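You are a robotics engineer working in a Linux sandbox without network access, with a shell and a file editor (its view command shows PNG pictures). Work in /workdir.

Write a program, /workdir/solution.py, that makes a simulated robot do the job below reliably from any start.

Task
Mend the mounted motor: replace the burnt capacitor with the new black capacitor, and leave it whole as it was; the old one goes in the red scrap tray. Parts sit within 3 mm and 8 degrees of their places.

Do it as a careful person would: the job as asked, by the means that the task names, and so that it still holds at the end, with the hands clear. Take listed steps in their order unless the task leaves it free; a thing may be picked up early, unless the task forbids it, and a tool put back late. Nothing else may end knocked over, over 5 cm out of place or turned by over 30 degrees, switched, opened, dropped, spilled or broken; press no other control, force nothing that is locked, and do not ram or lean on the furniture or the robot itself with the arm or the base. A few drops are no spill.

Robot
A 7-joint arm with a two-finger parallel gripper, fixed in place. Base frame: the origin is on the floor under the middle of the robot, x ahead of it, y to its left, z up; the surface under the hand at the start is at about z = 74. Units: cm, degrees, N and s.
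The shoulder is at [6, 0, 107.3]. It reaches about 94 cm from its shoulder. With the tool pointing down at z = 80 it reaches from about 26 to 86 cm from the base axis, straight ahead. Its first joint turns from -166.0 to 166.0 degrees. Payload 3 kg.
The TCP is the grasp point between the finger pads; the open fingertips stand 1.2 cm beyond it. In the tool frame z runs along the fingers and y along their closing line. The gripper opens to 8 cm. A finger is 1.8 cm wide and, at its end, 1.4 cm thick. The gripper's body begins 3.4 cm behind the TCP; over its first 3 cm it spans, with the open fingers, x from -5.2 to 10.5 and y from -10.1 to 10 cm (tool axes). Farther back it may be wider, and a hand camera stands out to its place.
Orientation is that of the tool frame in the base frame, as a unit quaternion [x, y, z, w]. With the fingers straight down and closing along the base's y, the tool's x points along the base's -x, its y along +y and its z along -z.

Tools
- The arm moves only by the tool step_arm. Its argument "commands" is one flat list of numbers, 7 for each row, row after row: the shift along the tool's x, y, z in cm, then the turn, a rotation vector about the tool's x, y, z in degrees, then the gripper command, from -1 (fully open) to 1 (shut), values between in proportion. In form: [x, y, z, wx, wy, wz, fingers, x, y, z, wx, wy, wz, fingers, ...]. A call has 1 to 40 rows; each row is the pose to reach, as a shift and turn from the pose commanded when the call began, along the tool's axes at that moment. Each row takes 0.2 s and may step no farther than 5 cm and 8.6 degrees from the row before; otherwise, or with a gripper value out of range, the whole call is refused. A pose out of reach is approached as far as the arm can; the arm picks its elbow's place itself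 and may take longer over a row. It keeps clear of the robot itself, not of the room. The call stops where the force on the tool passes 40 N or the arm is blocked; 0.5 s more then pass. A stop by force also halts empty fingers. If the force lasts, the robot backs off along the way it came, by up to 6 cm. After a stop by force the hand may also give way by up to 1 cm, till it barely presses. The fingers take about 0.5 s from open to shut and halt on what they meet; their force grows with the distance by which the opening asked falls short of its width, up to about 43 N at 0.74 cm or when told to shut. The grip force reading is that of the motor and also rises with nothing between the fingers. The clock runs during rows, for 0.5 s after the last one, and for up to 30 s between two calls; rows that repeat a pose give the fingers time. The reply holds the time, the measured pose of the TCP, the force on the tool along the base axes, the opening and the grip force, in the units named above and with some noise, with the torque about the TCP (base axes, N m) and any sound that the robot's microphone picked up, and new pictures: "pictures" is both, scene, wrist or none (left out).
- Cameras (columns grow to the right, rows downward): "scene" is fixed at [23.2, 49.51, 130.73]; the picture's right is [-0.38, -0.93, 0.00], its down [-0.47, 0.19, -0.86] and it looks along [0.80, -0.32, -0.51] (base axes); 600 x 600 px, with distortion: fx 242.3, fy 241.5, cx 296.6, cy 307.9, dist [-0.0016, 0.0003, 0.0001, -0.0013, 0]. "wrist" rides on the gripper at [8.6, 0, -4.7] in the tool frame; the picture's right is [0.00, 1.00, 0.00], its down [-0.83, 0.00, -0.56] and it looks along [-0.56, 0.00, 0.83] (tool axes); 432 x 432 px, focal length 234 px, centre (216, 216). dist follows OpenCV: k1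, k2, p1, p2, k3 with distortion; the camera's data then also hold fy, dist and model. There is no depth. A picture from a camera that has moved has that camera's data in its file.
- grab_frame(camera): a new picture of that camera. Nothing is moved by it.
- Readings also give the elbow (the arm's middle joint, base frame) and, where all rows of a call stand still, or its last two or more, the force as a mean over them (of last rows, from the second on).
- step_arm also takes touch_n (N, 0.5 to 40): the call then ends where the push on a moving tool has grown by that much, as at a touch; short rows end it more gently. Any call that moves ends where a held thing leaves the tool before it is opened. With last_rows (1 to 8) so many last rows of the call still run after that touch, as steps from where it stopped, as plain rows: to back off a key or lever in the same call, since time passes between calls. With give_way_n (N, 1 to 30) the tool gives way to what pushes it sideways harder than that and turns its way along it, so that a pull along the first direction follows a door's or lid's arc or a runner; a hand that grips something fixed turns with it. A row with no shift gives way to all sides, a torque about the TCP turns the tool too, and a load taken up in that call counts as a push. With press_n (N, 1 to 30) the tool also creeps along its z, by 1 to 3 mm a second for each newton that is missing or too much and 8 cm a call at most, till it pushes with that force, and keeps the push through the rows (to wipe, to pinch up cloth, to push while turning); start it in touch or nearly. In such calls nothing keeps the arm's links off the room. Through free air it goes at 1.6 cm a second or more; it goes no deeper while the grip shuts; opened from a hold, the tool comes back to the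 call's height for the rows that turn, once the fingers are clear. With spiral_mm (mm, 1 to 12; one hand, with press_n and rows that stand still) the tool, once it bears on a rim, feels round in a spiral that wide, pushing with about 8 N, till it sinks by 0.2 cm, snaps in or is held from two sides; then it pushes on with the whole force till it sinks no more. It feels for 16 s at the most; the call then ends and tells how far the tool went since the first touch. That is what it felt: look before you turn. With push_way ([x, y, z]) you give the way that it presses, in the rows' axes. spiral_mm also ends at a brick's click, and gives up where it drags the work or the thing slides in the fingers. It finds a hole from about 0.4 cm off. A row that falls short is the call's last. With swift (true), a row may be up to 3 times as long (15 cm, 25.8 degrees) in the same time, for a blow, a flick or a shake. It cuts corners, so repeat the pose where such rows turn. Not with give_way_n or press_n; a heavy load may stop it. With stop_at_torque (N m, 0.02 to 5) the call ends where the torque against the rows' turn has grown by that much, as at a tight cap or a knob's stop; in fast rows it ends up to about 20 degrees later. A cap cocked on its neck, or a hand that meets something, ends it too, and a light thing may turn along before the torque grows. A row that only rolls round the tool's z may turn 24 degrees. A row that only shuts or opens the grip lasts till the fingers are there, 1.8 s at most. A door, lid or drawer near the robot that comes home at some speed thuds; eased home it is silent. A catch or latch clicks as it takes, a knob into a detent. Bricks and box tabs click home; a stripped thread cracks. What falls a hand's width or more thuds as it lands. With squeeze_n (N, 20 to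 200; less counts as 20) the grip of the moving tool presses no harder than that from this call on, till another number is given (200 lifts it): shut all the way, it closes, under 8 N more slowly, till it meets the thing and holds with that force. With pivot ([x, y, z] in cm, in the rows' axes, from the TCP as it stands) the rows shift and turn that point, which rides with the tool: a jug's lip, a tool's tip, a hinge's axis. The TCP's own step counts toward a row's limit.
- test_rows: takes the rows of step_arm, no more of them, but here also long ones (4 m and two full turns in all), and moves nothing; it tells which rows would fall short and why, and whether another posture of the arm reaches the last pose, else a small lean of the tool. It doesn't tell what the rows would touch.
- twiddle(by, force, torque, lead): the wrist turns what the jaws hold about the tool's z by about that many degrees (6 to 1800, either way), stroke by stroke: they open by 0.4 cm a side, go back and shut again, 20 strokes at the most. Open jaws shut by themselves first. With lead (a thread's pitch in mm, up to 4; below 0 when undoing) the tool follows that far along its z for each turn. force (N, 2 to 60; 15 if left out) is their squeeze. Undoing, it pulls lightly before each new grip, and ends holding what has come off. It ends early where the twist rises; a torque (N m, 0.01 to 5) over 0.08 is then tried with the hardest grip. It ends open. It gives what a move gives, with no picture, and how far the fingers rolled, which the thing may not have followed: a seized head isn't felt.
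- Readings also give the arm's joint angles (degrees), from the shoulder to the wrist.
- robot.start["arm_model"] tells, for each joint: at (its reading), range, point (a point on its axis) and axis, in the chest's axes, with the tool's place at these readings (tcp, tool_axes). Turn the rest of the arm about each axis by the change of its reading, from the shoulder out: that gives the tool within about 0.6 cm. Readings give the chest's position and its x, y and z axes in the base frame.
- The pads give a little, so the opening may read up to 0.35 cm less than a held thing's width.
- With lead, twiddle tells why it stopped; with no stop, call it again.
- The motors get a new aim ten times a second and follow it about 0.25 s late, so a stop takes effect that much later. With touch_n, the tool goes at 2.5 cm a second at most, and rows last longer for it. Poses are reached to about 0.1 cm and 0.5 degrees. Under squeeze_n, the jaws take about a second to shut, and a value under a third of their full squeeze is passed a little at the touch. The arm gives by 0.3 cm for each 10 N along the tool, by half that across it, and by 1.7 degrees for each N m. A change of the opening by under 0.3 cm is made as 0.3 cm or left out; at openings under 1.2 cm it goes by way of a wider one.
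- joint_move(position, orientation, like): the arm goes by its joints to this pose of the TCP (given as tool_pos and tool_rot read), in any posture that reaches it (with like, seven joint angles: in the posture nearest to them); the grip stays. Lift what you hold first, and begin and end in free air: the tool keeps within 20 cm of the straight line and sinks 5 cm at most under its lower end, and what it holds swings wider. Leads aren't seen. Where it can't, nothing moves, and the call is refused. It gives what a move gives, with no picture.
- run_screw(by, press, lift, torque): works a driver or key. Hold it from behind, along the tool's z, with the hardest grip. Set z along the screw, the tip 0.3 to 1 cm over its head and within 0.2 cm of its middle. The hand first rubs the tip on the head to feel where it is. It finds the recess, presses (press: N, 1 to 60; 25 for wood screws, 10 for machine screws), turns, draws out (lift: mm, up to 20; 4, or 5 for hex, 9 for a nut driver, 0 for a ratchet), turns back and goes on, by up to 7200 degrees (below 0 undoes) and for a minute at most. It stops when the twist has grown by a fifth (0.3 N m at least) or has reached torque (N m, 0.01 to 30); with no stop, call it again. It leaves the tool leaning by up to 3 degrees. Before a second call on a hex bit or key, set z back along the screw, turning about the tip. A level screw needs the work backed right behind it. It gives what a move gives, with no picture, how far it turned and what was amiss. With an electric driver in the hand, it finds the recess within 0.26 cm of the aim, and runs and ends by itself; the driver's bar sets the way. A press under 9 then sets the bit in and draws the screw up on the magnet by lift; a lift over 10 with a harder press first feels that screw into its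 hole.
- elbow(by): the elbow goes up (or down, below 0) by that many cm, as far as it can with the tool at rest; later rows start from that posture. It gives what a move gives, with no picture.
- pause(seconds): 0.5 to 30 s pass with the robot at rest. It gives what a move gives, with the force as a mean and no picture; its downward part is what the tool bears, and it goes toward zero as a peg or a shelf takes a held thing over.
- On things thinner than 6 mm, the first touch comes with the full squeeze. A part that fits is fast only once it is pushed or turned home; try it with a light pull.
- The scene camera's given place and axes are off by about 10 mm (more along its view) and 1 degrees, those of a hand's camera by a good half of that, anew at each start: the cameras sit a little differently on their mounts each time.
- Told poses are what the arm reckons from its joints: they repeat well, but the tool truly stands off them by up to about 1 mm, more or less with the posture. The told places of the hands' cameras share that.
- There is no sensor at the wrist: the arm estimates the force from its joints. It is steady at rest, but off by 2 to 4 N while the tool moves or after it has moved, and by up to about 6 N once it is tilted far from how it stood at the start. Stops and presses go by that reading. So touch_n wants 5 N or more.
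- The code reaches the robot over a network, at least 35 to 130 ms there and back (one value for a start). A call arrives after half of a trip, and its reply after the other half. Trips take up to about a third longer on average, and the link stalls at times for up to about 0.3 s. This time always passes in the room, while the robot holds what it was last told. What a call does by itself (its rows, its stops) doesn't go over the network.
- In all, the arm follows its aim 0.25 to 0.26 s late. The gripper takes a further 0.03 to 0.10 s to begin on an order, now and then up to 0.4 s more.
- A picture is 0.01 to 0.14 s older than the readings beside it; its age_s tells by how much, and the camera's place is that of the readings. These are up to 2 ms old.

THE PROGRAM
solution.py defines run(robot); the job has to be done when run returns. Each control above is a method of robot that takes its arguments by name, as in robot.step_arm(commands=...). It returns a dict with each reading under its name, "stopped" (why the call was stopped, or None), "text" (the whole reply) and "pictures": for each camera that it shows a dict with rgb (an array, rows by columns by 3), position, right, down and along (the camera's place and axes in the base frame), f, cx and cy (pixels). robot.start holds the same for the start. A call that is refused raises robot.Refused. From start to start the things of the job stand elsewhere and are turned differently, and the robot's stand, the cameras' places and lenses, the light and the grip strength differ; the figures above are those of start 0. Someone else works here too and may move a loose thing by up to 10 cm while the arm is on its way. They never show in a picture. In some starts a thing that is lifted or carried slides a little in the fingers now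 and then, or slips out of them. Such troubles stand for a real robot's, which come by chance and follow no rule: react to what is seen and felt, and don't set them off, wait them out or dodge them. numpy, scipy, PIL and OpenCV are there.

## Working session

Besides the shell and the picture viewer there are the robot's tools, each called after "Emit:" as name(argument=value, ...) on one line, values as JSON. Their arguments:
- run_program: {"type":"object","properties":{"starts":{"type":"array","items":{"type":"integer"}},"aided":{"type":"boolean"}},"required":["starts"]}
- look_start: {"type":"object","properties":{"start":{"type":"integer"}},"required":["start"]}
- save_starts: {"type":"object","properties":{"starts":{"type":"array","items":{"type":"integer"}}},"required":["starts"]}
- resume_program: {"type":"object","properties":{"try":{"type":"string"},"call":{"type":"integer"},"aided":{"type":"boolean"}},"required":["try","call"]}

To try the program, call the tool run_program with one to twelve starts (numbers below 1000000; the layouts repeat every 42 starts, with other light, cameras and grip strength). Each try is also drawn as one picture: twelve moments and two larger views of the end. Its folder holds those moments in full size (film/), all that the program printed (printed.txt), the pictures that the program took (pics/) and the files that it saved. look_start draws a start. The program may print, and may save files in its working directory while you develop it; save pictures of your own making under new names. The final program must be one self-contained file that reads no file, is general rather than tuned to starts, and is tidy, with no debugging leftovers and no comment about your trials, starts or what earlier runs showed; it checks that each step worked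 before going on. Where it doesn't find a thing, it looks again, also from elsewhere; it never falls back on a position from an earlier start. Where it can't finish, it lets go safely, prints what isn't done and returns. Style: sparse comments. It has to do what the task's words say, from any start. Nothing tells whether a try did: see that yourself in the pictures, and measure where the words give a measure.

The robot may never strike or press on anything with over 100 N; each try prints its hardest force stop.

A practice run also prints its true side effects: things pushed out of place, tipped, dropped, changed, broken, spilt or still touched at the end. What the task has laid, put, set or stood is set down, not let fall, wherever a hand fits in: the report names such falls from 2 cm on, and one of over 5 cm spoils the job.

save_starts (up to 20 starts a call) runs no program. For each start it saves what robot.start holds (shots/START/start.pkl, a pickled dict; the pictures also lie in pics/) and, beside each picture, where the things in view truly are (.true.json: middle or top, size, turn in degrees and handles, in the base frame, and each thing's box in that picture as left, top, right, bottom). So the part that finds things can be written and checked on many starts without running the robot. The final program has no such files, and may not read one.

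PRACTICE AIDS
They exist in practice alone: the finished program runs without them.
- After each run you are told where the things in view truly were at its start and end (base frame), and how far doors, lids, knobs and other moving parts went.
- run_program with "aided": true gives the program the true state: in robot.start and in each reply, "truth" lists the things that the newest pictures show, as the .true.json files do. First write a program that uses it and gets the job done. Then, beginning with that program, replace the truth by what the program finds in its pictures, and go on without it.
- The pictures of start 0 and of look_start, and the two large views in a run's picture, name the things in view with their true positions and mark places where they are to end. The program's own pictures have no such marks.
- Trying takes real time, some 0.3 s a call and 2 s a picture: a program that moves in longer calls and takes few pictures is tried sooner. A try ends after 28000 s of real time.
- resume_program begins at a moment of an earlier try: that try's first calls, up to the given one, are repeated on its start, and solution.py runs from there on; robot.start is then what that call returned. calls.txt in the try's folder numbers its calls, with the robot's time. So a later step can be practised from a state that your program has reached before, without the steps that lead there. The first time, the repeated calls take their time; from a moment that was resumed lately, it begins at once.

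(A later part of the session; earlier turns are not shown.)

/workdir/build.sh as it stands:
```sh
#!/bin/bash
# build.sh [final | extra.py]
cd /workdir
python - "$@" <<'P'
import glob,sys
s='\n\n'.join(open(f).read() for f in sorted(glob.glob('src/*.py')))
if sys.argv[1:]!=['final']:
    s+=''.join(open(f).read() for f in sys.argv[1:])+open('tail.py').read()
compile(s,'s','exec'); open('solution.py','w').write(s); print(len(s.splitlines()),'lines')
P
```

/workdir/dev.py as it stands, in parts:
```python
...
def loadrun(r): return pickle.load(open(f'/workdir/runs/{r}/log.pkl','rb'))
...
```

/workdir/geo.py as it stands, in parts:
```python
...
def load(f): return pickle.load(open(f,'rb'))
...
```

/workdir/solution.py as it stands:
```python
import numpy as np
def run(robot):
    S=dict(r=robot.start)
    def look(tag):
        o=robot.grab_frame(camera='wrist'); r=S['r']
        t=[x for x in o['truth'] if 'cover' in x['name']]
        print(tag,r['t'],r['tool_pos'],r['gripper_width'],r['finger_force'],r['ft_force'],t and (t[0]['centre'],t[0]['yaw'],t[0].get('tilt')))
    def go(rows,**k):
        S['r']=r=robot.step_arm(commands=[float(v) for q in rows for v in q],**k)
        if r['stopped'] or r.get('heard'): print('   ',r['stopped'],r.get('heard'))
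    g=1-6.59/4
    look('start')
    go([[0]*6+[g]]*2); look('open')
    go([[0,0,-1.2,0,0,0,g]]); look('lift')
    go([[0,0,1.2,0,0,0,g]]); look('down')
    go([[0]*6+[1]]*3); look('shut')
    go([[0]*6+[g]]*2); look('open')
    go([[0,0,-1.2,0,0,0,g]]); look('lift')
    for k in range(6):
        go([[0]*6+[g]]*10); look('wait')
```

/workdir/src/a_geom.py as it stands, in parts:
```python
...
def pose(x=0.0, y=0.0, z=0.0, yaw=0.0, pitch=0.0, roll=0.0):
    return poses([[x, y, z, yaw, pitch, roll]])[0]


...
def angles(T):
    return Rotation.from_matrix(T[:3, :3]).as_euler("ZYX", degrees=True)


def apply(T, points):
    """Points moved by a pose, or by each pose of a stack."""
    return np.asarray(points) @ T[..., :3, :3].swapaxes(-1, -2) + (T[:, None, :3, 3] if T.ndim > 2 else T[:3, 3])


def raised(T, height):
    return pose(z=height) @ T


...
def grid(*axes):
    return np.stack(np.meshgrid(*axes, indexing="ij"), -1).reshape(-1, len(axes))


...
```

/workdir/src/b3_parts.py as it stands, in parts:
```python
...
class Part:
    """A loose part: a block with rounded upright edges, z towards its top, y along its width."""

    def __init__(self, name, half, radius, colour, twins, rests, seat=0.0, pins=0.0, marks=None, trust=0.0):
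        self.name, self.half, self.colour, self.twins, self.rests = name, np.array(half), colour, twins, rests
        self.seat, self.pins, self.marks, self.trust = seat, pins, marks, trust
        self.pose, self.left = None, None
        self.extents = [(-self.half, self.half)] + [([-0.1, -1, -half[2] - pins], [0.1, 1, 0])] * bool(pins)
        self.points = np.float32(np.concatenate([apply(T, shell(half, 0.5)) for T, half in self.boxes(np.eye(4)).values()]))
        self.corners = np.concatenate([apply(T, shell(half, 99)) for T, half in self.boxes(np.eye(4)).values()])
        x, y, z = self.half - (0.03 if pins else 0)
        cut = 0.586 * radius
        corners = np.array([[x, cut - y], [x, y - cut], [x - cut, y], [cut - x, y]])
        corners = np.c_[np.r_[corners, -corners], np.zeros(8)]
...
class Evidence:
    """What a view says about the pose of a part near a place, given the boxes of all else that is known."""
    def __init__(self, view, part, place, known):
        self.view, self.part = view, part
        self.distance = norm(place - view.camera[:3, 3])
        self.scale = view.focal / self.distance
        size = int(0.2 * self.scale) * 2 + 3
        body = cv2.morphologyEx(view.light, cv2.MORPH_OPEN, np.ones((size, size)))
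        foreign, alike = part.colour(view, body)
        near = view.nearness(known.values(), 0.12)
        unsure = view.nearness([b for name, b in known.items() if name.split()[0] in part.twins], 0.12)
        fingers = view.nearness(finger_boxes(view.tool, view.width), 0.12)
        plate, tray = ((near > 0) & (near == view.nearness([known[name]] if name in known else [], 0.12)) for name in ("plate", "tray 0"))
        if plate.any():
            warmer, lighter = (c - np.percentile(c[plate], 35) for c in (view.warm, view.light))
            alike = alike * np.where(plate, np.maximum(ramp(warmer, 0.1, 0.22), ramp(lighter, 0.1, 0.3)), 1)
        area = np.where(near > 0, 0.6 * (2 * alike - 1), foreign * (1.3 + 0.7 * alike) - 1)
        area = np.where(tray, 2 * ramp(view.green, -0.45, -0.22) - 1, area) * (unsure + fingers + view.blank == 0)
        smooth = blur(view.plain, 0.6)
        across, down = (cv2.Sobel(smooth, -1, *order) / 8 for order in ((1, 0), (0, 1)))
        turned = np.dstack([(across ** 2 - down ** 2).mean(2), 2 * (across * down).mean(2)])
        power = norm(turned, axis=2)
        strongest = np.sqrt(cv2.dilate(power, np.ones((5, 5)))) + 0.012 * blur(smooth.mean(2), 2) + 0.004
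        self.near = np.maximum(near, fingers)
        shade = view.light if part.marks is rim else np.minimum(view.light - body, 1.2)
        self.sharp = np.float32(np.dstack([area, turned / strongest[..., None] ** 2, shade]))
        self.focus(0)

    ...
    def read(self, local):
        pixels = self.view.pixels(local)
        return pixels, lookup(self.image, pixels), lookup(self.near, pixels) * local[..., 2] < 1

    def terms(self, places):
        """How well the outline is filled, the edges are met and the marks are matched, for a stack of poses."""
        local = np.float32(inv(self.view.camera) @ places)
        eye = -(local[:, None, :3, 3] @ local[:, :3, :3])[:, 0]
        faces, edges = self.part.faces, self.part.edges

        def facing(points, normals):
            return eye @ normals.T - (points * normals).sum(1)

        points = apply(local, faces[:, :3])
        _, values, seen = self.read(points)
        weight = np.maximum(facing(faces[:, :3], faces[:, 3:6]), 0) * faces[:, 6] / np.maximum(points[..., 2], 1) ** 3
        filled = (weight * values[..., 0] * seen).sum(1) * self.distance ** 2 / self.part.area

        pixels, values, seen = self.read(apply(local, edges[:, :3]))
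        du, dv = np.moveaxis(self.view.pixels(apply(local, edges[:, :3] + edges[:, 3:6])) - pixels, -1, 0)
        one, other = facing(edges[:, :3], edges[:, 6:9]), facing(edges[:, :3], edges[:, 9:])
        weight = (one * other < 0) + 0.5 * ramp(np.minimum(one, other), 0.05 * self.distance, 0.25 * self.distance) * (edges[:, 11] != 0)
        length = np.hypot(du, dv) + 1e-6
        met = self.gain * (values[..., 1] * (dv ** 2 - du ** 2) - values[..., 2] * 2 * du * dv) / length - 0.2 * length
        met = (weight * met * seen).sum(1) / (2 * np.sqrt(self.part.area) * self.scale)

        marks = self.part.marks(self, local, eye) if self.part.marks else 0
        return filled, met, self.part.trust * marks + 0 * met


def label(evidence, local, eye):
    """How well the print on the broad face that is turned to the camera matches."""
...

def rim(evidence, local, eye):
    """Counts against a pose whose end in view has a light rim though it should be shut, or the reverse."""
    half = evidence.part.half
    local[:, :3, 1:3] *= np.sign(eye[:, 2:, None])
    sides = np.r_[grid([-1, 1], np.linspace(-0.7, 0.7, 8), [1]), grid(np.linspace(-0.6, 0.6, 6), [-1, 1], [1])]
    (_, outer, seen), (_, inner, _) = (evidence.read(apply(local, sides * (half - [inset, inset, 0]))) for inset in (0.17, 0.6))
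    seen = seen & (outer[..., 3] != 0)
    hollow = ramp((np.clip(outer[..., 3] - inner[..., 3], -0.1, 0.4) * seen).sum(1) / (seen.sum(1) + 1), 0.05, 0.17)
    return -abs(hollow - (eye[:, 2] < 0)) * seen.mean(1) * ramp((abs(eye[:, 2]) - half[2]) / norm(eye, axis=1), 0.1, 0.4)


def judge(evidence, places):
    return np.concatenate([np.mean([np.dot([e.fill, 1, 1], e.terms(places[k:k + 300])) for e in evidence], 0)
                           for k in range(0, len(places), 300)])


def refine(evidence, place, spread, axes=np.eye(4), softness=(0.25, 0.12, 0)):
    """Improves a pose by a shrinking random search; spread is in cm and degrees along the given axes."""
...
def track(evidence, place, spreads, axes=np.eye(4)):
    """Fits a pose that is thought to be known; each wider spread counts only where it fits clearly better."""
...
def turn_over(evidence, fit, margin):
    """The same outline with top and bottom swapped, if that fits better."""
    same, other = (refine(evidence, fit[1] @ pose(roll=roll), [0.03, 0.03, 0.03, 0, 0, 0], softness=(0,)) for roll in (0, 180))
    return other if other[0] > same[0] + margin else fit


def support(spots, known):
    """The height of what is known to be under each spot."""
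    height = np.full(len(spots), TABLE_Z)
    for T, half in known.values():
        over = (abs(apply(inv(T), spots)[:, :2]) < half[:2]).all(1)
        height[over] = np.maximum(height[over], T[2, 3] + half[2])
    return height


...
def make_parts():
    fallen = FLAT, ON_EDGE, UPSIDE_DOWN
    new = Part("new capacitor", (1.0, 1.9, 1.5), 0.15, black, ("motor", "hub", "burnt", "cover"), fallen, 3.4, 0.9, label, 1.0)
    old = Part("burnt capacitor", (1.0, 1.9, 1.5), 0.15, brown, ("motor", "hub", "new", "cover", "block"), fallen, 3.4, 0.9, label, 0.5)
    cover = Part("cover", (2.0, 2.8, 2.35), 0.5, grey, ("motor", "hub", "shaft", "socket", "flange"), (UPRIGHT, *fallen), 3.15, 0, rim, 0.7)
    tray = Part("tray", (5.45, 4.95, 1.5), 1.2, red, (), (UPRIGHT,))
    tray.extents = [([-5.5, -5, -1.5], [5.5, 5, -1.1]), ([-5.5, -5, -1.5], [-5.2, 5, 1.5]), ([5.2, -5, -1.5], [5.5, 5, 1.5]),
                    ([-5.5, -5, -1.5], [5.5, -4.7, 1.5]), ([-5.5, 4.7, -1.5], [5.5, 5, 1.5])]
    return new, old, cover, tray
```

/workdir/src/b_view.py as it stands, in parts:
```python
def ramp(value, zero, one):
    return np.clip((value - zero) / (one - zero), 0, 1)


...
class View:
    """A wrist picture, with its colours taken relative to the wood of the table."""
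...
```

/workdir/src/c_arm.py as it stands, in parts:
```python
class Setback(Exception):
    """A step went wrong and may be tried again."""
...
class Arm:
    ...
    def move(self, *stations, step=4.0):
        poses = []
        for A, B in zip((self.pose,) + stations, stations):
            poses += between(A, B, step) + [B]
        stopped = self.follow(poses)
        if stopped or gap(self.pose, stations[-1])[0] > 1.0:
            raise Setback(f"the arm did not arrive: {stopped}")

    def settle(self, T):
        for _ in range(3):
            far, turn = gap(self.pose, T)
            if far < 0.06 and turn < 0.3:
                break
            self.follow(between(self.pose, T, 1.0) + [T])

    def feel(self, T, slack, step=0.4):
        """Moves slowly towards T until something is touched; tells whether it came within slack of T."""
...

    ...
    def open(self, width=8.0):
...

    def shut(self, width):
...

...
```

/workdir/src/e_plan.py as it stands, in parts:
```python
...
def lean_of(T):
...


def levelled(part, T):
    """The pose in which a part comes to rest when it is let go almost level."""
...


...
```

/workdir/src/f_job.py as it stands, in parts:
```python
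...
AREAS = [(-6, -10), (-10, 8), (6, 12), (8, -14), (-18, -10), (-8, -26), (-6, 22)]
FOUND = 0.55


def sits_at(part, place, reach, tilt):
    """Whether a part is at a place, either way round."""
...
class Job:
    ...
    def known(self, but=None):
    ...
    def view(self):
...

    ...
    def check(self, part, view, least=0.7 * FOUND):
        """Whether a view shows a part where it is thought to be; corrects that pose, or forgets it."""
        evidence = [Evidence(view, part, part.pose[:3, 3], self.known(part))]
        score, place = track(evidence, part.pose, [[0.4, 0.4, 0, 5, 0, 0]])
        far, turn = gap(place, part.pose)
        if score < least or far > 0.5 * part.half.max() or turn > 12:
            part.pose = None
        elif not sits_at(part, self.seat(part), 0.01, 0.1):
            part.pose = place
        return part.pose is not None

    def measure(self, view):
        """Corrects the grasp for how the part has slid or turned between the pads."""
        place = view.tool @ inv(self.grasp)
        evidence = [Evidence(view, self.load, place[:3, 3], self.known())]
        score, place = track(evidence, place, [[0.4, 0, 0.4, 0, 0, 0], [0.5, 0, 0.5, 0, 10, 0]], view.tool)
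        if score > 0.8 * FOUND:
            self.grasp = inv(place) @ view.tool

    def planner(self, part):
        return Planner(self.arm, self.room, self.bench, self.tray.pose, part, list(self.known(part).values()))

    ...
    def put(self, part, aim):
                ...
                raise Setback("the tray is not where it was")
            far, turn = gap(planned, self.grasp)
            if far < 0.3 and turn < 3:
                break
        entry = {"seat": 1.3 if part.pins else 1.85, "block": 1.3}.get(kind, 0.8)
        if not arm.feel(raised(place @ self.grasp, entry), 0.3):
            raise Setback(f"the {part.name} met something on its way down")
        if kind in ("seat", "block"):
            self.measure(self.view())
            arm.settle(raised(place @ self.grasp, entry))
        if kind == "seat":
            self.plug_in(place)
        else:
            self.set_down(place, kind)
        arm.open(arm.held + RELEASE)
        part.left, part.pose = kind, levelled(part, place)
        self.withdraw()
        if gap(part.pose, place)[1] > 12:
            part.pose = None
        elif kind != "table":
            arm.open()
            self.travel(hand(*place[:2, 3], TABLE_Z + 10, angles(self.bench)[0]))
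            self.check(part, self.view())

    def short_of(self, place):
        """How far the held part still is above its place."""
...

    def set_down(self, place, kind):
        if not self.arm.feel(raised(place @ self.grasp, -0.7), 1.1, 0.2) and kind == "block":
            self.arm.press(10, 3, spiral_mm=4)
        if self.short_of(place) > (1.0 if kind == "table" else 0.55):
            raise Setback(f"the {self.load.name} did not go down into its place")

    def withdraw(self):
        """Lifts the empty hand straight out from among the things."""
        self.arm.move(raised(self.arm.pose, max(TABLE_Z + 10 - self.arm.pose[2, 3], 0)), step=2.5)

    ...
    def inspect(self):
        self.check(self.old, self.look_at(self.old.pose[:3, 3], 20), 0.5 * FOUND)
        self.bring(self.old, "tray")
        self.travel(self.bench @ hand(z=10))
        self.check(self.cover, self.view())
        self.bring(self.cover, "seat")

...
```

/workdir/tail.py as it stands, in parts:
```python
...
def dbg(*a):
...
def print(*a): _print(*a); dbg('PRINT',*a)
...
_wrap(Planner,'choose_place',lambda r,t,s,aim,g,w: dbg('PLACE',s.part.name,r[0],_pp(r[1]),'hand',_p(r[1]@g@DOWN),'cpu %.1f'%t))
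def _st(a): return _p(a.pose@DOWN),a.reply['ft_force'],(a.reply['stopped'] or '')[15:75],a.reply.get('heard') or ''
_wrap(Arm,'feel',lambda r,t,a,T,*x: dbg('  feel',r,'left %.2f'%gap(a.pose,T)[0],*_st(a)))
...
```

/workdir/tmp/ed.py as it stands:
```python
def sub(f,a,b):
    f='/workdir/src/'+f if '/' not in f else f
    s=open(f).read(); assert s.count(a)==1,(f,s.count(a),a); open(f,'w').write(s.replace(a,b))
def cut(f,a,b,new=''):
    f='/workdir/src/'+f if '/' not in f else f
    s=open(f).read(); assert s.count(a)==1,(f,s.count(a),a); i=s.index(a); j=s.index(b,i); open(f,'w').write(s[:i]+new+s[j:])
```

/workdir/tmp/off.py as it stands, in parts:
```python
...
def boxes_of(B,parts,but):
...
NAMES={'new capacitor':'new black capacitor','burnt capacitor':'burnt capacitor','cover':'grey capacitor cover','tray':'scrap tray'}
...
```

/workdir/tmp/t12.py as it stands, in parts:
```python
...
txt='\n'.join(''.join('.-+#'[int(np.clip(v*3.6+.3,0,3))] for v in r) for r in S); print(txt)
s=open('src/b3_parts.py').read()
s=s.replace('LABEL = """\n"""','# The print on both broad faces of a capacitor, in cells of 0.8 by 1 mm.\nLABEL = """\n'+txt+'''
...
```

```bash
cd /workdir && cp -r src tmp/src_v1 && cat > tmp/e1.py <<'E'
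exec(open('/workdir/tmp/ed.py').read())
P='b3_parts.py'; J='f_job.py'
sub(P,"seat=0.0, pins=0.0, marks=None, trust=0.0):","seat=0.0, pins=0.0, printed=0.0, hollow=0.0):")
sub(P,"self.seat, self.pins, self.marks, self.trust = seat, pins, marks, trust","self.seat, self.pins, self.printed, self.hollow = seat, pins, printed, hollow")
sub(P,"shade = view.light if part.marks is rim else","shade = view.light if part.hollow else")
sub(P,"""        marks = self.part.marks(self, local, eye) if self.part.marks else 0
        return filled, met, self.part.trust * marks + 0 * met
""","""        return filled, met, self.part.printed * label(self, local, eye) if self.part.printed else 0 * met
""")
sub(P,"the edges are met and the marks are matched","the edges are met and the print is matched")
cut(P,"def rim(evidence, local, eye):","def judge(",'''def rim(evidence, place):
    """Counts against a pose whose end in view has a light rim though it should be shut, or the reverse."""
    half, local = evidence.part.half, inv(evidence.view.camera) @ place
    eye = inv(local)[:3, 3]
    sides = np.r_[grid([-1, 1], np.linspace(-0.7, 0.7, 8), [1]), grid(np.linspace(-0.6, 0.6, 6), [-1, 1], [1])] * np.sign(eye[2])
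    (_, outer, seen), (_, inner, _) = (evidence.read(apply(local, sides * (half - [inset, inset, 0]))) for inset in (0.17, 0.6))
    seen = seen & (outer[:, 3] != 0)
    hollow = ramp(np.clip(outer[:, 3] - inner[:, 3], -0.1, 0.4) @ seen / (seen.sum() + 1), 0.05, 0.17)
    return abs(hollow - (eye[2] < 0)) * seen.mean() * ramp((abs(eye[2]) - half[2]) / norm(eye), 0.1, 0.4)


''')
cut(P,"    same, other = (refine(evidence, fit[1]","def support(",'''    fits = [refine(evidence, fit[1] @ pose(roll=roll), [0.03, 0.03, 0.03, 0, 0, 0], softness=(0,)) for roll in (0, 180)]
    same, other = (score - np.mean([e.part.hollow * rim(e, place) for e in evidence]) for score, place in fits)
    return fits[1] if other > same + margin else fit


''')
sub(P,"fallen, 3.4, 0.9, label, 1.0)","fallen, 3.4, 0.9, printed=1.0)")
sub(P,"fallen, 3.4, 0.9, label, 0.5)","fallen, 3.4, 0.9, printed=0.5)")
sub(P,"3.15, 0, rim, 0.7)","3.15, hollow=0.7)")
E
python tmp/e1.py && cat > tmp/s14.py <<'E'
exec(open('/workdir/tmp/off.py').read())
part_i=int(sys.argv[1]); 
runs=[os.path.basename(os.path.dirname(f)) for f in sorted(glob.glob('/workdir/runs/02[03]_*/log.pkl'))]
N=[0.4, 0.1, 0.4, 4, 0, 3]
SP={'a':[N, [0.5, 0.1, 0.5, 2, 10, 0]],
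    'b':[N, [0.5, 0.1, 0.5, 2, 10, 0],[0.6,0.2,0.6,6,12,5]],
    'c':[N, [0.7, 0.1, 0.7, 2, 14, 0],[0.5,0.2,0.5,6,8,5]]}
out=[]; rnd=np.random.default_rng(part_i)
for r in runs[part_i::2]:
    d=loadrun(r); B=d['B']; parts=make_parts()
    for k,e in enumerate(d['log']):
        if e['grasp'] is None: continue
        v=View(e['pic'],e['w'],d['mount']); T=v.tool@inv(e['grasp'])
        for p in parts: p.pose=e['poses'][p.name]
        cand=[(norm(np.array(e['truth'][NAMES[p.name]]['centre'])-T[:3,3]),i) for i,p in enumerate(parts[:3]) if p.pose is None and NAMES[p.name] in e['truth'] and e['truth'][NAMES[p.name]]['_n']==k]
        if not cand: continue
        p=parts[min(cand)[1]]; t=e['truth'][NAMES[p.name]]
        ev=[Evidence(v,p,T[:3,3],boxes_of(B,parts,p))]
        s0,T0=track(ev,T,SP['b'],v.tool)
        a=rnd.uniform(0,6.3); far=rnd.uniform(0,1.3); pit=rnd.uniform(-22,22)*(rnd.random()<.6)
        T=v.tool@pose(far*np.cos(a),0,far*np.sin(a),rnd.normal()*2,pit,rnd.normal())@inv(v.tool)@T0
        row=[]
        for name in SP:
            t0=time.process_time(); s,F=track(ev,T,SP[name],v.tool); row.append([s0,s,*gap(F,T0),time.process_time()-t0,far,pit])
        out.append((p.name,row,r,k))
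pickle.dump(out,open(f'/workdir/tmp/s14_{part_i}.pkl','wb'))
E
(python tmp/s14.py 0 > tmp/o0.txt 2>&1 & python tmp/s14.py 1 > tmp/o1.txt 2>&1; wait); cat tmp/o0.txt tmp/o1.txt | tail; cat > tmp/s14b.py <<'E'
import pickle,numpy as np
np.set_printoptions(suppress=True,precision=2,linewidth=150)
o=pickle.load(open('tmp/s14_0.pkl','rb'))+pickle.load(open('tmp/s14_1.pkl','rb'))
for n in ('new capacitor','burnt capacitor','cover'):
    a=np.array([r[1] for r in o if r[0]==n]); print(n,len(a))
    for i in range(a.shape[1]):
        bad=(a[:,i,2]>0.25)|(a[:,i,3]>4)
        print(' ',i,'bad',bad.sum(),'bad&accepted',(bad&(a[:,i,1]>.44)).sum(),'cpu',a[:,i,4].mean().round(2))
    print(a[bad,-1][:12])
E
python tmp/s14b.py
```

```text
new capacitor 76
  0 bad 7 bad&accepted 7 cpu 0.61
  1 bad 3 bad&accepted 3 cpu 0.89
  2 bad 5 bad&accepted 5 cpu 0.89
[[ 1.8   1.41  0.07  4.74  0.88  1.16 19.1 ]
 [ 2.21  2.17  0.08  5.81  0.94  1.22 -5.94]
 [ 1.39  1.33  0.07  4.48  0.84  0.59 -4.63]
 [ 1.71  0.95  0.61 14.47  0.98  0.89 12.63]
 [ 1.66  1.16  0.96 38.53  0.88  1.05 20.4 ]]
burnt capacitor 14
  0 bad 0 bad&accepted 0 cpu 0.61
  1 bad 0 bad&accepted 0 cpu 0.9
  2 bad 0 bad&accepted 0 cpu 0.89
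[]
cover 50
  0 bad 4 bad&accepted 3 cpu 0.6
  1 bad 2 bad&accepted 2 cpu 1.24
  2 bad 2 bad&accepted 2 cpu 1.27
[[ 0.76  0.63  0.6  10.77  1.17  1.14 -3.57]
 [ 1.01  0.78  1.16  5.16  1.48  0.5   7.73]]
```

```bash
cd /workdir && python - <<'E'
s=open('tmp/s14.py').read()
s=s.replace("out=[]; rnd","""def track2(evidence, place, spreads, axes=np.eye(4), mode=0):
    best = refine(evidence, place, np.divide(spreads[0], 4), axes, (0.05, 0))
    for n,spread in enumerate(spreads):
        start = place if n<2 or mode==0 else best[1]
        fit = refine(evidence, refine(evidence, start, spread, axes)[1], np.divide(spread if mode<2 else spreads[-1], 4), axes, (0, 0))
        best = fit if fit[0] > best[0] + 0.12 else best
    return turn_over(evidence, best, 0.3)
W=[0.6,0.2,0.6,6,12,5]
SP={'b':SP['b'],'chain':SP['b'],'chain2':SP['b'],'two':[N,[0.7,0.1,0.7,2,14,0],W]}
MODE=dict(b=0,chain=1,chain2=2,two=2)
out=[]; rnd""").replace("s,F=track(ev,T,SP[name],v.tool)","s,F=track2(ev,T,SP[name],v.tool,MODE[name])")
open('tmp/s14.py','w').write(s)
E
(python tmp/s14.py 0 > tmp/o0.txt 2>&1 & python tmp/s14.py 1 > tmp/o1.txt 2>&1; wait); cat tmp/o0.txt tmp/o1.txt | tail; python tmp/s14b.py
```

```text
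new capacitor 76
  0 bad 3 bad&accepted 3 cpu 1.12
  1 bad 4 bad&accepted 4 cpu 1.12
  2 bad 6 bad&accepted 6 cpu 1.16
  3 bad 6 bad&accepted 6 cpu 1.17
[[  0.49   0.65   0.14   6.65   1.07   0.51  -0.  ]
 [  2.09   2.11   0.06   4.05   1.16   1.05  -0.  ]
 [  1.47   1.4    0.08   4.83   1.22   0.09 -21.21]
 [  1.39   1.33   0.07   4.48   1.19   0.59  -4.63]
 [  1.71   1.09   0.54  11.69   1.22   0.89  12.63]
 [  1.66   1.18   0.97  34.35   1.17   1.05  20.4 ]]
burnt capacitor 14
  0 bad 0 bad&accepted 0 cpu 1.14
  1 bad 0 bad&accepted 0 cpu 1.14
  2 bad 0 bad&accepted 0 cpu 1.19
  3 bad 0 bad&accepted 0 cpu 1.18
[]
cover 50
  0 bad 2 bad&accepted 2 cpu 1.57
  1 bad 2 bad&accepted 2 cpu 1.55
  2 bad 2 bad&accepted 1 cpu 2.05
  3 bad 2 bad&accepted 2 cpu 2.01
[[ 1.14  0.79  1.07  1.28  1.94  0.58 -5.64]
 [ 0.76  0.51  0.83  1.19  1.71  1.14 -3.57]]
```

```bash
cd /workdir && cat > tmp/e2.py <<'E'
exec(open('/workdir/tmp/ed.py').read())
J='f_job.py'
cut(J,'''        """Corrects the grasp for how''','    def planner(','''        """Corrects the grasp for how the part has slid or turned between the pads; returns how well that fits."""
        place = view.tool @ inv(self.grasp)
        evidence = [Evidence(view, self.load, place[:3, 3], self.known())]
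        score, place = track(evidence, place, SLIDES, view.tool)
        if score > 0.8 * FOUND:
            self.grasp = inv(place) @ view.tool
        return score

''')
sub(J,"FOUND = 0.55\n","""FOUND = 0.55
# How far a held part may be off, along and about the tool's axes.
SLIDES = [(0.4, 0.1, 0.4, 4, 0, 3), (0.5, 0.1, 0.5, 2, 10, 0), (0.6, 0.2, 0.6, 6, 12, 5)]
""")
sub(J,"""        arm.open(arm.held + RELEASE)
        part.left, part.pose = kind, levelled(part, place)
""","""        self.let_go()
        part.left, part.pose = kind, levelled(part, place)
""")
cut(J,"            self.measure(self.view())\n            short = self.short_of(place)","    def set_down(",'''            seen = self.measure(self.view()) > FOUND
            short = self.short_of(place)
            if lean_of(place @ self.grasp) > 14:
                raise Setback(f"the {self.load.name} has turned in the fingers")
            self.arm.settle(raised(place @ self.grasp, short + 0.1))
        if short > 0.12 or not seen:
            raise Setback(f"the {self.load.name} did not snap home")

''')
sub(J,"    def withdraw(self):",'''    def let_go(self):
        """Opens the fingers and lifts them a little; if the part comes along on a pad, sets it down afresh."""
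        arm, width, down = self.arm, self.arm.held, self.arm.pose
        for _ in range(4):
            arm.open(width + RELEASE)
            arm.move(raised(down, 1.2), step=0.7)
            view = self.view()
            places = [tool @ inv(self.grasp) for tool in (down, view.tool @ pose(y=RELEASE / 2), view.tool @ pose(y=-RELEASE / 2))]
            evidence = [Evidence(view, self.load, places[0][:3, 3], self.known())]
            stays, *clings = (refine(evidence, place, [0.1, 0.1, 0.1, 1.5, 1.5, 1.5], softness=(0.05, 0))[0] for place in places)
            if max(clings) < max(stays, 1.2 * FOUND):
                return
            arm.feel(down, 0.3)
            arm.shut(width)
        raise Setback(f"the {self.load.name} clings to a finger")

    def withdraw(self):''')
sub(J,"""        score, place = track(evidence, part.pose, [[0.4, 0.4, 0, 5, 0, 0]])
""","""        score, place = track(evidence, part.pose, [(0.4, 0.4, 0, 5, 0, 0)] + [(0.5, 0.5, 0.5, 3, 9, 9)] * (part is not self.tray))
""")
E
python tmp/e2.py && python - <<'E'
s=open('/workdir/tail.py').read()
s=s.replace("def _st(a):","""_ref=refine
def refine(e,p,s,*a,**k):
    r=_ref(e,p,s,*a,**k)
    if sys._getframe(2).f_code.co_name=='let_go': dbg('    letgo %.2f'%r[0])
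    return r
def _st(a):""")
open('/workdir/tail.py','w').write(s)
E
cat > tmp/s15.py <<'E'
exec(open('/workdir/tmp/off.py').read())
part_i=int(sys.argv[1])
runs=[os.path.basename(os.path.dirname(f)) for f in sorted(glob.glob('/workdir/runs/02[03]_*/log.pkl'))]
out=[]
for r in runs[part_i::2]:
    d=loadrun(r); B=d['B']; parts=make_parts()
    L=[l.split() for l in open(f'/workdir/runs/{r}/log.txt') if ' track ' in l]
    for l in L:
        k=int(l[-1]); e=d['log'][k]
        p=[p for p in parts if p.name.split()[0]==l[2]][0]
        if e['grasp'] is not None or p is parts[3] or e['poses'][p.name] is None: continue
        for q in parts: q.pose=e['poses'][q.name]
        t=e['truth'].get(NAMES[p.name])
        if t is None or t['_n']!=k: continue
        v=View(e['pic'],e['w'],d['mount']); T=p.pose
        ev=[Evidence(v,p,T[:3,3],boxes_of(B,parts,p))]
        line=f"{r} {k} {p.name[:5]}"; row=[]
        for sp in ([(0.4, 0.4, 0, 5, 0, 0)],[(0.4, 0.4, 0, 5, 0, 0),(0.5, 0.5, 0.5, 3, 9, 9)]):
            s,F=track(ev,T,sp)
            c=apply(F,[0,0,-p.pins/2]); dd=inv(B)[:3,:3]@(c-t['centre'])
            tilt=np.degrees(np.arccos(np.clip(F[2,2],-1,1)))-t.get('tilt',0)
            line+=' | %.2f (%5.2f %5.2f %5.2f) t%5.1f'%(s,*dd,tilt); row.append([s,*dd,tilt])
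        if row[0]!=row[1] or row[0][0]<.6: print(line,flush=True)
        out.append(row)
print(len(out))
E
(python tmp/s15.py 0 > tmp/o0.txt 2>&1 & python tmp/s15.py 1 > tmp/o1.txt 2>&1; wait); cat tmp/o0.txt tmp/o1.txt
```

```text
020_start0 9 new c | 2.44 ( 0.07 -0.02  0.00) t -0.0 | 2.57 ( 0.09 -0.03 -0.04) t -2.3
020_start0 23 burnt | 0.87 ( 0.03 -0.01  0.00) t  0.0 | 1.00 (-0.10 -0.05  0.28) t  2.0
020_start0 29 new c | 2.31 ( 0.08 -0.08  0.10) t  0.0 | 2.44 ( 0.16 -0.08  0.01) t  0.3
020_start0 30 new c | 2.33 ( 0.09 -0.04  0.10) t  0.0 | 2.57 ( 0.16 -0.05  0.01) t  0.3
020_start0 42 new c | 2.13 ( 0.01  0.00  0.10) t  0.0 | 2.34 ( 0.08 -0.00 -0.01) t  0.0
020_start0 43 new c | 2.22 ( 0.02 -0.02  0.10) t  0.0 | 2.55 ( 0.11 -0.02  0.01) t  0.2
020_start0 46 new c | 1.54 ( 0.12  0.03  0.00) t -1.0 | 1.71 ( 0.10  0.03 -0.08) t  1.5
020_start0 51 cover | 0.91 ( 0.08 -0.01  0.00) t  0.0 | 1.08 ( 0.09 -0.01 -0.04) t  0.4
020_start19 9 new c | 1.68 (-0.06 -0.06 -0.04) t -1.4 | 1.83 (-0.11 -0.15  0.11) t  2.3
020_start4 10 new c | 1.30 ( 0.09 -0.00 -0.06) t -0.6 | 1.44 ( 0.07  0.11 -0.14) t -1.6
020_start4 13 new c | 2.02 ( 0.07  0.01  0.00) t  0.0 | 2.15 ( 0.02  0.08  0.23) t  2.4
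020_start4 16 new c | 2.06 ( 0.16  0.03  0.01) t  0.0 | 2.20 ( 0.23  0.02 -0.09) t  0.5
020_start4 28 new c | 2.07 ( 0.14  0.05  0.01) t  0.0 | 2.25 ( 0.22  0.04 -0.08) t  1.1
020_start4 29 new c | 2.20 ( 0.15  0.05  0.01) t  0.0 | 2.35 ( 0.23  0.04 -0.08) t  0.4
023_start1 9 new c | 2.06 ( 0.28 -0.08 -0.11) t  0.0 | 2.26 ( 0.18 -0.03 -0.01) t -0.1
023_start1 13 new c | -0.03 ( 6.47  3.22 -0.04) t  0.0 | -0.03 ( 6.47  3.22 -0.04) t  0.0
023_start1 18 new c | 2.15 ( 0.11  0.04  0.03) t -2.0 | 2.27 ( 0.11  0.02 -0.09) t -2.7
023_start1 22 cover | 0.86 ( 0.23  0.05 -0.09) t  0.0 | 1.04 ( 0.18  0.04  0.00) t  0.7
023_start1 23 cover | 0.86 ( 0.22  0.05 -0.09) t  0.0 | 1.09 ( 0.17  0.06 -0.01) t  0.2
023_start1 36 burnt | 0.88 ( 0.23  0.02 -0.09) t  0.0 | 1.11 ( 0.15  0.04  0.02) t  1.2
023_start1 47 new c | 1.50 ( 0.31  0.04 -0.09) t -2.0 | 1.79 ( 0.13  0.00  0.16) t  0.2
023_start1 52 cover | 0.95 ( 0.21  0.05 -0.09) t  0.0 | 1.09 ( 0.17  0.05 -0.02) t  0.3
023_start1 54 cover | 0.92 ( 0.20  0.04 -0.09) t  0.0 | 1.07 ( 0.16  0.04 -0.04) t  0.4
023_start15 9 new c | 2.15 ( 0.08  0.02 -0.06) t  0.0 | 2.48 ( 0.08  0.03 -0.10) t -2.6
023_start15 11 new c | 1.75 ( 0.06  0.02  0.00) t  0.0 | 1.90 (-0.03  0.03 -0.14) t -0.0
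023_start15 22 burnt | 0.87 ( 0.02 -0.02 -0.06) t  0.0 | 1.05 (-0.12 -0.01  0.26) t  4.0
023_start15 28 new c | 2.01 ( 0.03 -0.08  0.04) t  0.0 | 2.21 ( 0.10 -0.08 -0.05) t  1.0
023_start15 29 new c | 1.91 (-0.03 -0.07  0.04) t  0.0 | 2.23 ( 0.08 -0.08 -0.05) t  0.7
023_start15 35 new c | 1.44 ( 0.12 -0.10 -0.16) t -3.0 | 1.70 (-0.07 -0.07  0.04) t -1.0
023_start15 37 cover | 1.03 ( 0.02 -0.06  0.05) t  0.0 | 1.24 ( 0.10 -0.06 -0.06) t  0.2
023_start18 9 new c | 1.95 ( 0.11  0.12  0.03) t  0.0 | 2.12 ( 0.14  0.13  0.01) t -1.0
023_start18 20 new c | 2.21 ( 0.10  0.07  0.08) t  0.0 | 2.35 ( 0.19  0.07 -0.01) t  0.7
023_start18 26 burnt | 0.89 ( 0.09  0.13 -0.02) t  0.0 | 1.03 (-0.04  0.10  0.28) t  3.2
023_start18 33 new c | 2.17 ( 0.11  0.08  0.08) t  0.0 | 2.41 ( 0.20  0.08 -0.00) t  0.6
023_start5 9 new c | 2.09 ( 0.08  0.05 -0.04) t  0.0 | 2.24 ( 0.14  0.06 -0.11) t -1.7
023_start5 16 cover | 0.76 ( 0.18  0.01 -0.08) t  0.0 | 0.89 (-0.22 -0.14  0.35) t  0.7
023_start5 17 cover | 0.80 ( 0.20 -0.01 -0.08) t  0.0 | 1.01 ( 0.15 -0.01 -0.01) t  0.3
023_start5 21 burnt | 0.93 ( 0.15 -0.00 -0.08) t  0.0 | 1.14 ( 0.01  0.02  0.21) t  2.3
023_start5 31 new c | 2.30 ( 0.11 -0.06  0.02) t  0.0 | 2.46 ( 0.19 -0.06 -0.06) t  0.3
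137
020_start1 14 cover | 0.94 ( 0.18 -0.00  0.05) t  0.0 | 1.07 ( 0.12 -0.01  0.13) t  0.5
020_start1 15 cover | 0.98 ( 0.18 -0.00  0.05) t  0.0 | 1.10 ( 0.15 -0.01  0.09) t  0.2
020_start1 17 cover | 1.17 ( 0.22  0.07  0.05) t  0.0 | 1.47 ( 0.14  0.04  0.19) t  0.1
020_start1 19 burnt | 0.93 ( 0.13  0.00  0.05) t  0.0 | 1.10 (-0.00  0.01  0.33) t  2.3
020_start1 33 new c | 0.59 (19.29  3.95  4.84) t  1.4 | 1.33 (17.26  2.94  6.60) t  1.4
020_start1 34 new c | 0.76 (19.02  2.69  4.84) t  1.4 | 1.30 (17.42  2.53  5.80) t  2.6
020_start1 38 new c | 0.70 (22.34  4.82  1.61) t 97.5 | 1.10 (23.02  4.96  3.74) t 77.4
020_start1 42 new c | 0.51 (23.63  4.97  0.10) t 11.4 | 0.82 (23.83  4.86  0.56) t 20.5
020_start1 47 new c | 0.49 (23.08  4.35  0.98) t 81.0 | 0.84 (22.71  4.27  0.33) t 76.1
020_start1 48 new c | 0.32 (25.25  4.82  0.98) t 81.0 | 0.61 (25.30  5.27  1.76) t 61.4
020_start1 52 new c | 0.60 (24.41  4.40  0.99) t 84.0 | 1.17 (25.26  4.49  3.24) t 81.0
020_start1 53 new c | 0.56 (24.38  4.36  0.99) t 84.0 | 1.42 (25.65  4.91  3.93) t 70.8
020_start1 54 new c | 0.47 (24.85  4.66  0.99) t 84.0 | 1.09 (25.17  4.59  2.24) t 83.8
020_start1 55 new c | 0.69 (24.54  4.61  0.99) t 84.0 | 0.89 (24.55  4.55  1.21) t 63.2
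020_start1 56 new c | 0.49 (25.92  3.66  0.99) t 84.0 | 0.68 (26.56  4.19  3.88) t 72.7
020_start26 9 new c | 2.54 ( 0.07 -0.04  0.00) t  0.0 | 2.68 ( 0.06 -0.03 -0.04) t -2.0
020_start26 13 new c | 1.94 ( 0.05  0.02  0.00) t  0.0 | 2.12 ( 0.02 -0.02  0.19) t  1.2
020_start26 16 new c | 2.20 ( 0.00 -0.06  0.10) t  0.0 | 2.43 ( 0.09 -0.06  0.01) t  0.6
020_start26 17 cover | 0.97 (-0.00  0.03  0.00) t  0.0 | 1.14 ( 0.03  0.03 -0.05) t  0.5
020_start26 18 cover | 0.98 (-0.02  0.01  0.00) t  0.0 | 1.16 ( 0.02  0.01 -0.04) t  0.4
020_start26 28 new c | 2.35 ( 0.04 -0.05  0.10) t  0.0 | 2.51 ( 0.11 -0.04  0.00) t  0.1
020_start26 29 new c | 2.29 ( 0.02 -0.06  0.10) t  0.0 | 2.55 ( 0.12 -0.05  0.02) t  0.2
020_start26 32 new c | 1.61 ( 0.05 -0.05  0.00) t -2.0 | 1.81 ( 0.08 -0.06 -0.12) t  0.5
020_start26 47 cover | 0.95 (-0.02  0.00  0.00) t  0.0 | 1.09 ( 0.03  0.01 -0.05) t  0.6
020_start26 49 cover | 0.98 ( 0.02  0.02  0.00) t  0.0 | 1.13 ( 0.05  0.02 -0.04) t  0.7
020_start6 8 new c | 0.00 (11.55 -9.81  0.00) t -0.0 | 0.00 (11.55 -9.81  0.00) t -0.0
020_start6 16 new c | 2.45 (-0.04 -0.03 -0.11) t  0.6 | 2.58 (-0.03 -0.04 -0.13) t -0.2
020_start6 22 new c | 2.09 (-0.10  0.03  0.03) t  0.0 | 2.24 (-0.02  0.03 -0.07) t  0.8
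020_start6 24 cover | 0.72 (-0.05  0.03 -0.07) t  0.0 | 1.02 (-0.00  0.02 -0.14) t  0.3
020_start6 34 new c | 2.05 (-0.09  0.04  0.03) t  0.0 | 2.23 (-0.02  0.03 -0.07) t  0.2
020_start6 35 new c | 2.21 (-0.14  0.02  0.03) t  0.0 | 2.57 (-0.04  0.02 -0.06) t  0.1
020_start6 38 new c | 1.47 (-0.06  0.04 -0.07) t -2.0 | 1.64 (-0.06  0.02 -0.21) t  1.4
020_start6 40 cover | 1.22 (-0.07  0.06  0.05) t  0.0 | 1.40 (-0.01  0.06 -0.01) t  0.5
023_start12 15 new c | 1.91 (-0.02  0.03  0.05) t  0.0 | 2.09 ( 0.06  0.03 -0.03) t  1.8
023_start12 41 new c | 1.97 (-0.05  0.03  0.05) t  0.0 | 2.18 ( 0.04  0.03 -0.03) t  1.4
023_start12 42 new c | 2.09 (-0.09  0.05  0.05) t  0.0 | 2.32 ( 0.01  0.04 -0.03) t  0.7
023_start12 45 new c | 1.52 (-0.03  0.00 -0.05) t -2.0 | 1.66 ( 0.01  0.01 -0.20) t  0.8
023_start16 9 new c | 1.98 (-0.11  0.01 -0.07) t  0.0 | 2.11 (-0.15  0.05 -0.12) t  0.5
023_start16 20 cover | 0.98 (-0.07  0.11  0.05) t  0.0 | 1.24 ( 0.01  0.13 -0.09) t  0.1
023_start16 32 new c | 2.31 ( 0.11  0.12 -0.08) t  0.0 | 2.51 ( 0.19  0.11 -0.17) t  0.0
023_start16 36 cover | 1.07 (-0.05  0.15  0.05) t  0.0 | 1.29 ( 0.04  0.16 -0.08) t  0.1
023_start16 37 cover | 0.84 (-0.02  0.14  0.05) t  0.0 | 1.27 ( 0.05  0.15 -0.09) t  0.3
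023_start16 46 cover | 0.43 ( 0.82  0.35 -0.98) t-16.0 | 0.94 (-0.01  0.12 -0.08) t -2.4
023_start16 48 cover | 0.27 ( 0.76  0.35 -0.98) t-16.0 | 0.87 (-0.03  0.08 -0.13) t -6.5
023_start16 55 cover | 0.88 ( 0.04  0.10 -0.03) t -0.1 | 1.07 ( 0.11  0.08 -0.12) t -0.3
023_start16 56 cover | 0.67 ( 0.04  0.11 -0.03) t -0.1 | 1.01 ( 0.16  0.06 -0.13) t -0.2
023_start3 9 new c | 1.56 (-0.06 -0.10  0.06) t  0.0 | 1.71 (-0.04 -0.01  0.02) t  1.2
023_start3 16 new c | 1.98 (-0.20  0.20  0.15) t  0.0 | 2.13 (-0.11  0.20  0.05) t  0.7
023_start3 20 cover | 0.00 ( 4.63  1.30 -6.15) t  0.0 | 0.32 ( 1.12 -0.05 -2.16) t 54.4
023_start3 31 cover | 0.67 (-0.12  0.06  0.02) t  0.0 | 0.82 (-0.10  0.06  0.00) t  0.8
023_start3 35 burnt | 0.88 (-0.14  0.06  0.05) t  0.0 | 1.04 (-0.26  0.03  0.34) t  3.2
023_start3 44 new c | 1.99 (-0.15 -0.02  0.15) t  0.0 | 2.17 (-0.06 -0.02  0.06) t  1.2
023_start3 45 new c | 2.05 (-0.18 -0.03  0.15) t  0.0 | 2.32 (-0.08 -0.03  0.06) t  0.5
023_start3 48 new c | 1.45 (-0.13  0.07  0.05) t  0.0 | 1.60 (-0.06  0.08 -0.14) t  1.9
023_start9 9 new c | 2.18 ( 0.05 -0.11  0.10) t -0.8 | 2.60 ( 0.06 -0.07  0.07) t  2.3
023_start9 12 new c | 1.59 ( 0.09  0.01  0.00) t  0.0 | 1.73 ( 0.11  0.01 -0.11) t -0.2
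023_start9 15 new c | 2.27 (-0.09  0.16  0.17) t  0.0 | 2.48 (-0.02  0.15  0.07) t  0.2
023_start9 16 cover | 0.83 ( 0.02 -0.01  0.07) t  0.0 | 0.98 ( 0.08 -0.01  0.01) t  0.5
023_start9 17 cover | 0.74 (-0.04  0.03  0.07) t  0.0 | 1.13 ( 0.04  0.01 -0.02) t  0.4
023_start9 27 new c | 2.38 (-0.08 -0.01  0.17) t  0.0 | 2.55 ( 0.01 -0.02  0.09) t  0.4
023_start9 28 new c | 2.14 (-0.13 -0.00  0.17) t  0.0 | 2.56 (-0.03 -0.01  0.08) t  0.1
023_start9 36 cover | 0.94 ( 0.02  0.00  0.07) t  0.0 | 1.10 ( 0.07 -0.00  0.01) t  0.6
023_start9 38 cover | 0.79 (-0.03 -0.01  0.07) t  0.0 | 1.09 ( 0.04 -0.01 -0.01) t  0.4
145
```

```bash
cd /workdir && cat > tmp/e3.py <<'E'
exec(open('/workdir/tmp/ed.py').read())
J='f_job.py'
sub(J,"[(0.4, 0.4, 0, 5, 0, 0)] + [(0.5, 0.5, 0.5, 3, 9, 9)] * (part is not self.tray))","[(0.4, 0.4, 0, 5, 0, 0)])")
sub(J,"""angles(self.bench)[0]))
            self.check(part, self.view())""","""angles(self.bench)[0]))
            self.check(part, self.view(), 1.1 * FOUND)""")
sub(J,"self.check(self.cover, self.view())","self.check(self.cover, self.view(), 1.1 * FOUND)")
E
python tmp/e3.py; cat > tmp/s16.py <<'E'
exec(open('/workdir/tmp/off.py').read())
part_i=int(sys.argv[1])
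runs=[os.path.basename(os.path.dirname(f)) for f in sorted(glob.glob('/workdir/runs/02[03]_*/log.pkl'))]
def mk(dx,dy,dz,r): return Part("cover", (2.0-dx, 2.8-dy, 2.35-dz), r, grey, ("motor", "hub", "shaft", "socket", "flange"), (UPRIGHT,), 3.15, hollow=0.7)
V=[(0,0,0,.5),(.03,.03,.03,.5),(.06,.06,.03,.5),(0,0,.05,.5),(.05,0,0,.5),(0,0,0,.7),(0,0,0,.35)]
M=[mk(*v) for v in V]
out=[]
for r in runs[part_i::2]:
    d=loadrun(r); B=d['B']; parts=make_parts()
    L=[l.split() for l in open(f'/workdir/runs/{r}/log.txt') if ' track cover' in l]
    for l in L:
        k=int(l[-1]); e=d['log'][k]; p=parts[2]
        for q in parts: q.pose=e['poses'][q.name]
        t=e['truth'].get(NAMES[p.name])
        if t is None or t['_n']!=k or t['tilt']>2: continue
        v=View(e['pic'],e['w'],d['mount']); T=pose(*t['centre'],t['yaw']+90)
        row=[]
        for m in M:
            ev=[Evidence(v,m,T[:3,3],boxes_of(B,parts,p))]
            s,F=refine(ev,T,[.15,.1,.15,1,0.5,0.5],softness=(.05,0,0))
            row.append([s,*inv(B)[:3,:3]@(F[:3,3]-t['centre'])])
        out.append((e['grasp'] is not None,row))
pickle.dump(out,open(f'/workdir/tmp/s16_{part_i}.pkl','wb'))
E
(python tmp/s16.py 0 > tmp/o0.txt 2>&1 & python tmp/s16.py 1 > tmp/o1.txt 2>&1; wait); cat tmp/o0.txt tmp/o1.txt; python - <<'E'
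import pickle,numpy as np
np.set_printoptions(suppress=True,precision=3,linewidth=150)
o=pickle.load(open('tmp/s16_0.pkl','rb'))+pickle.load(open('tmp/s16_1.pkl','rb'))
for h in (True,False):
    a=np.array([r for g,r in o if g==h]); print(h,len(a)); print(np.c_[a.mean(0),a.std(0)])
E
```

```text
True 44
[[ 1.114  0.091  0.021 -0.034  0.195  0.081  0.06   0.066]
 [ 1.118 -0.011  0.021  0.037  0.199  0.081  0.06   0.068]
 [ 1.217 -0.1    0.022  0.077  0.207  0.082  0.06   0.073]
 [ 0.984  0.098  0.021  0.014  0.186  0.093  0.061  0.067]
 [ 1.073  0.056  0.021 -0.014  0.182  0.082  0.061  0.079]
 [ 1.159  0.016  0.022 -0.006  0.194  0.082  0.061  0.065]
 [ 0.896  0.17   0.019 -0.061  0.183  0.099  0.06   0.069]]
False 100
[[ 1.169  0.067  0.016 -0.005  0.203  0.073  0.054  0.068]
 [ 1.185 -0.039  0.014  0.133  0.209  0.073  0.058  0.071]
 [ 1.217 -0.129  0.011  0.235  0.213  0.079  0.064  0.08 ]
 [ 1.121  0.037  0.017  0.059  0.205  0.072  0.055  0.069]
 [ 1.089  0.002  0.014  0.062  0.214  0.075  0.057  0.077]
 [ 1.18   0.018  0.013  0.045  0.213  0.075  0.057  0.075]
 [ 1.03   0.086  0.019 -0.025  0.199  0.073  0.056  0.07 ]]
```

```bash
cd /workdir && sed -i 's/Part("cover", (2.0, 2.8, 2.35), 0.5,/Part("cover", (2.0, 2.8, 2.35), 0.65,/' src/b3_parts.py && ./build.sh
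```

```text
1375 lines
```

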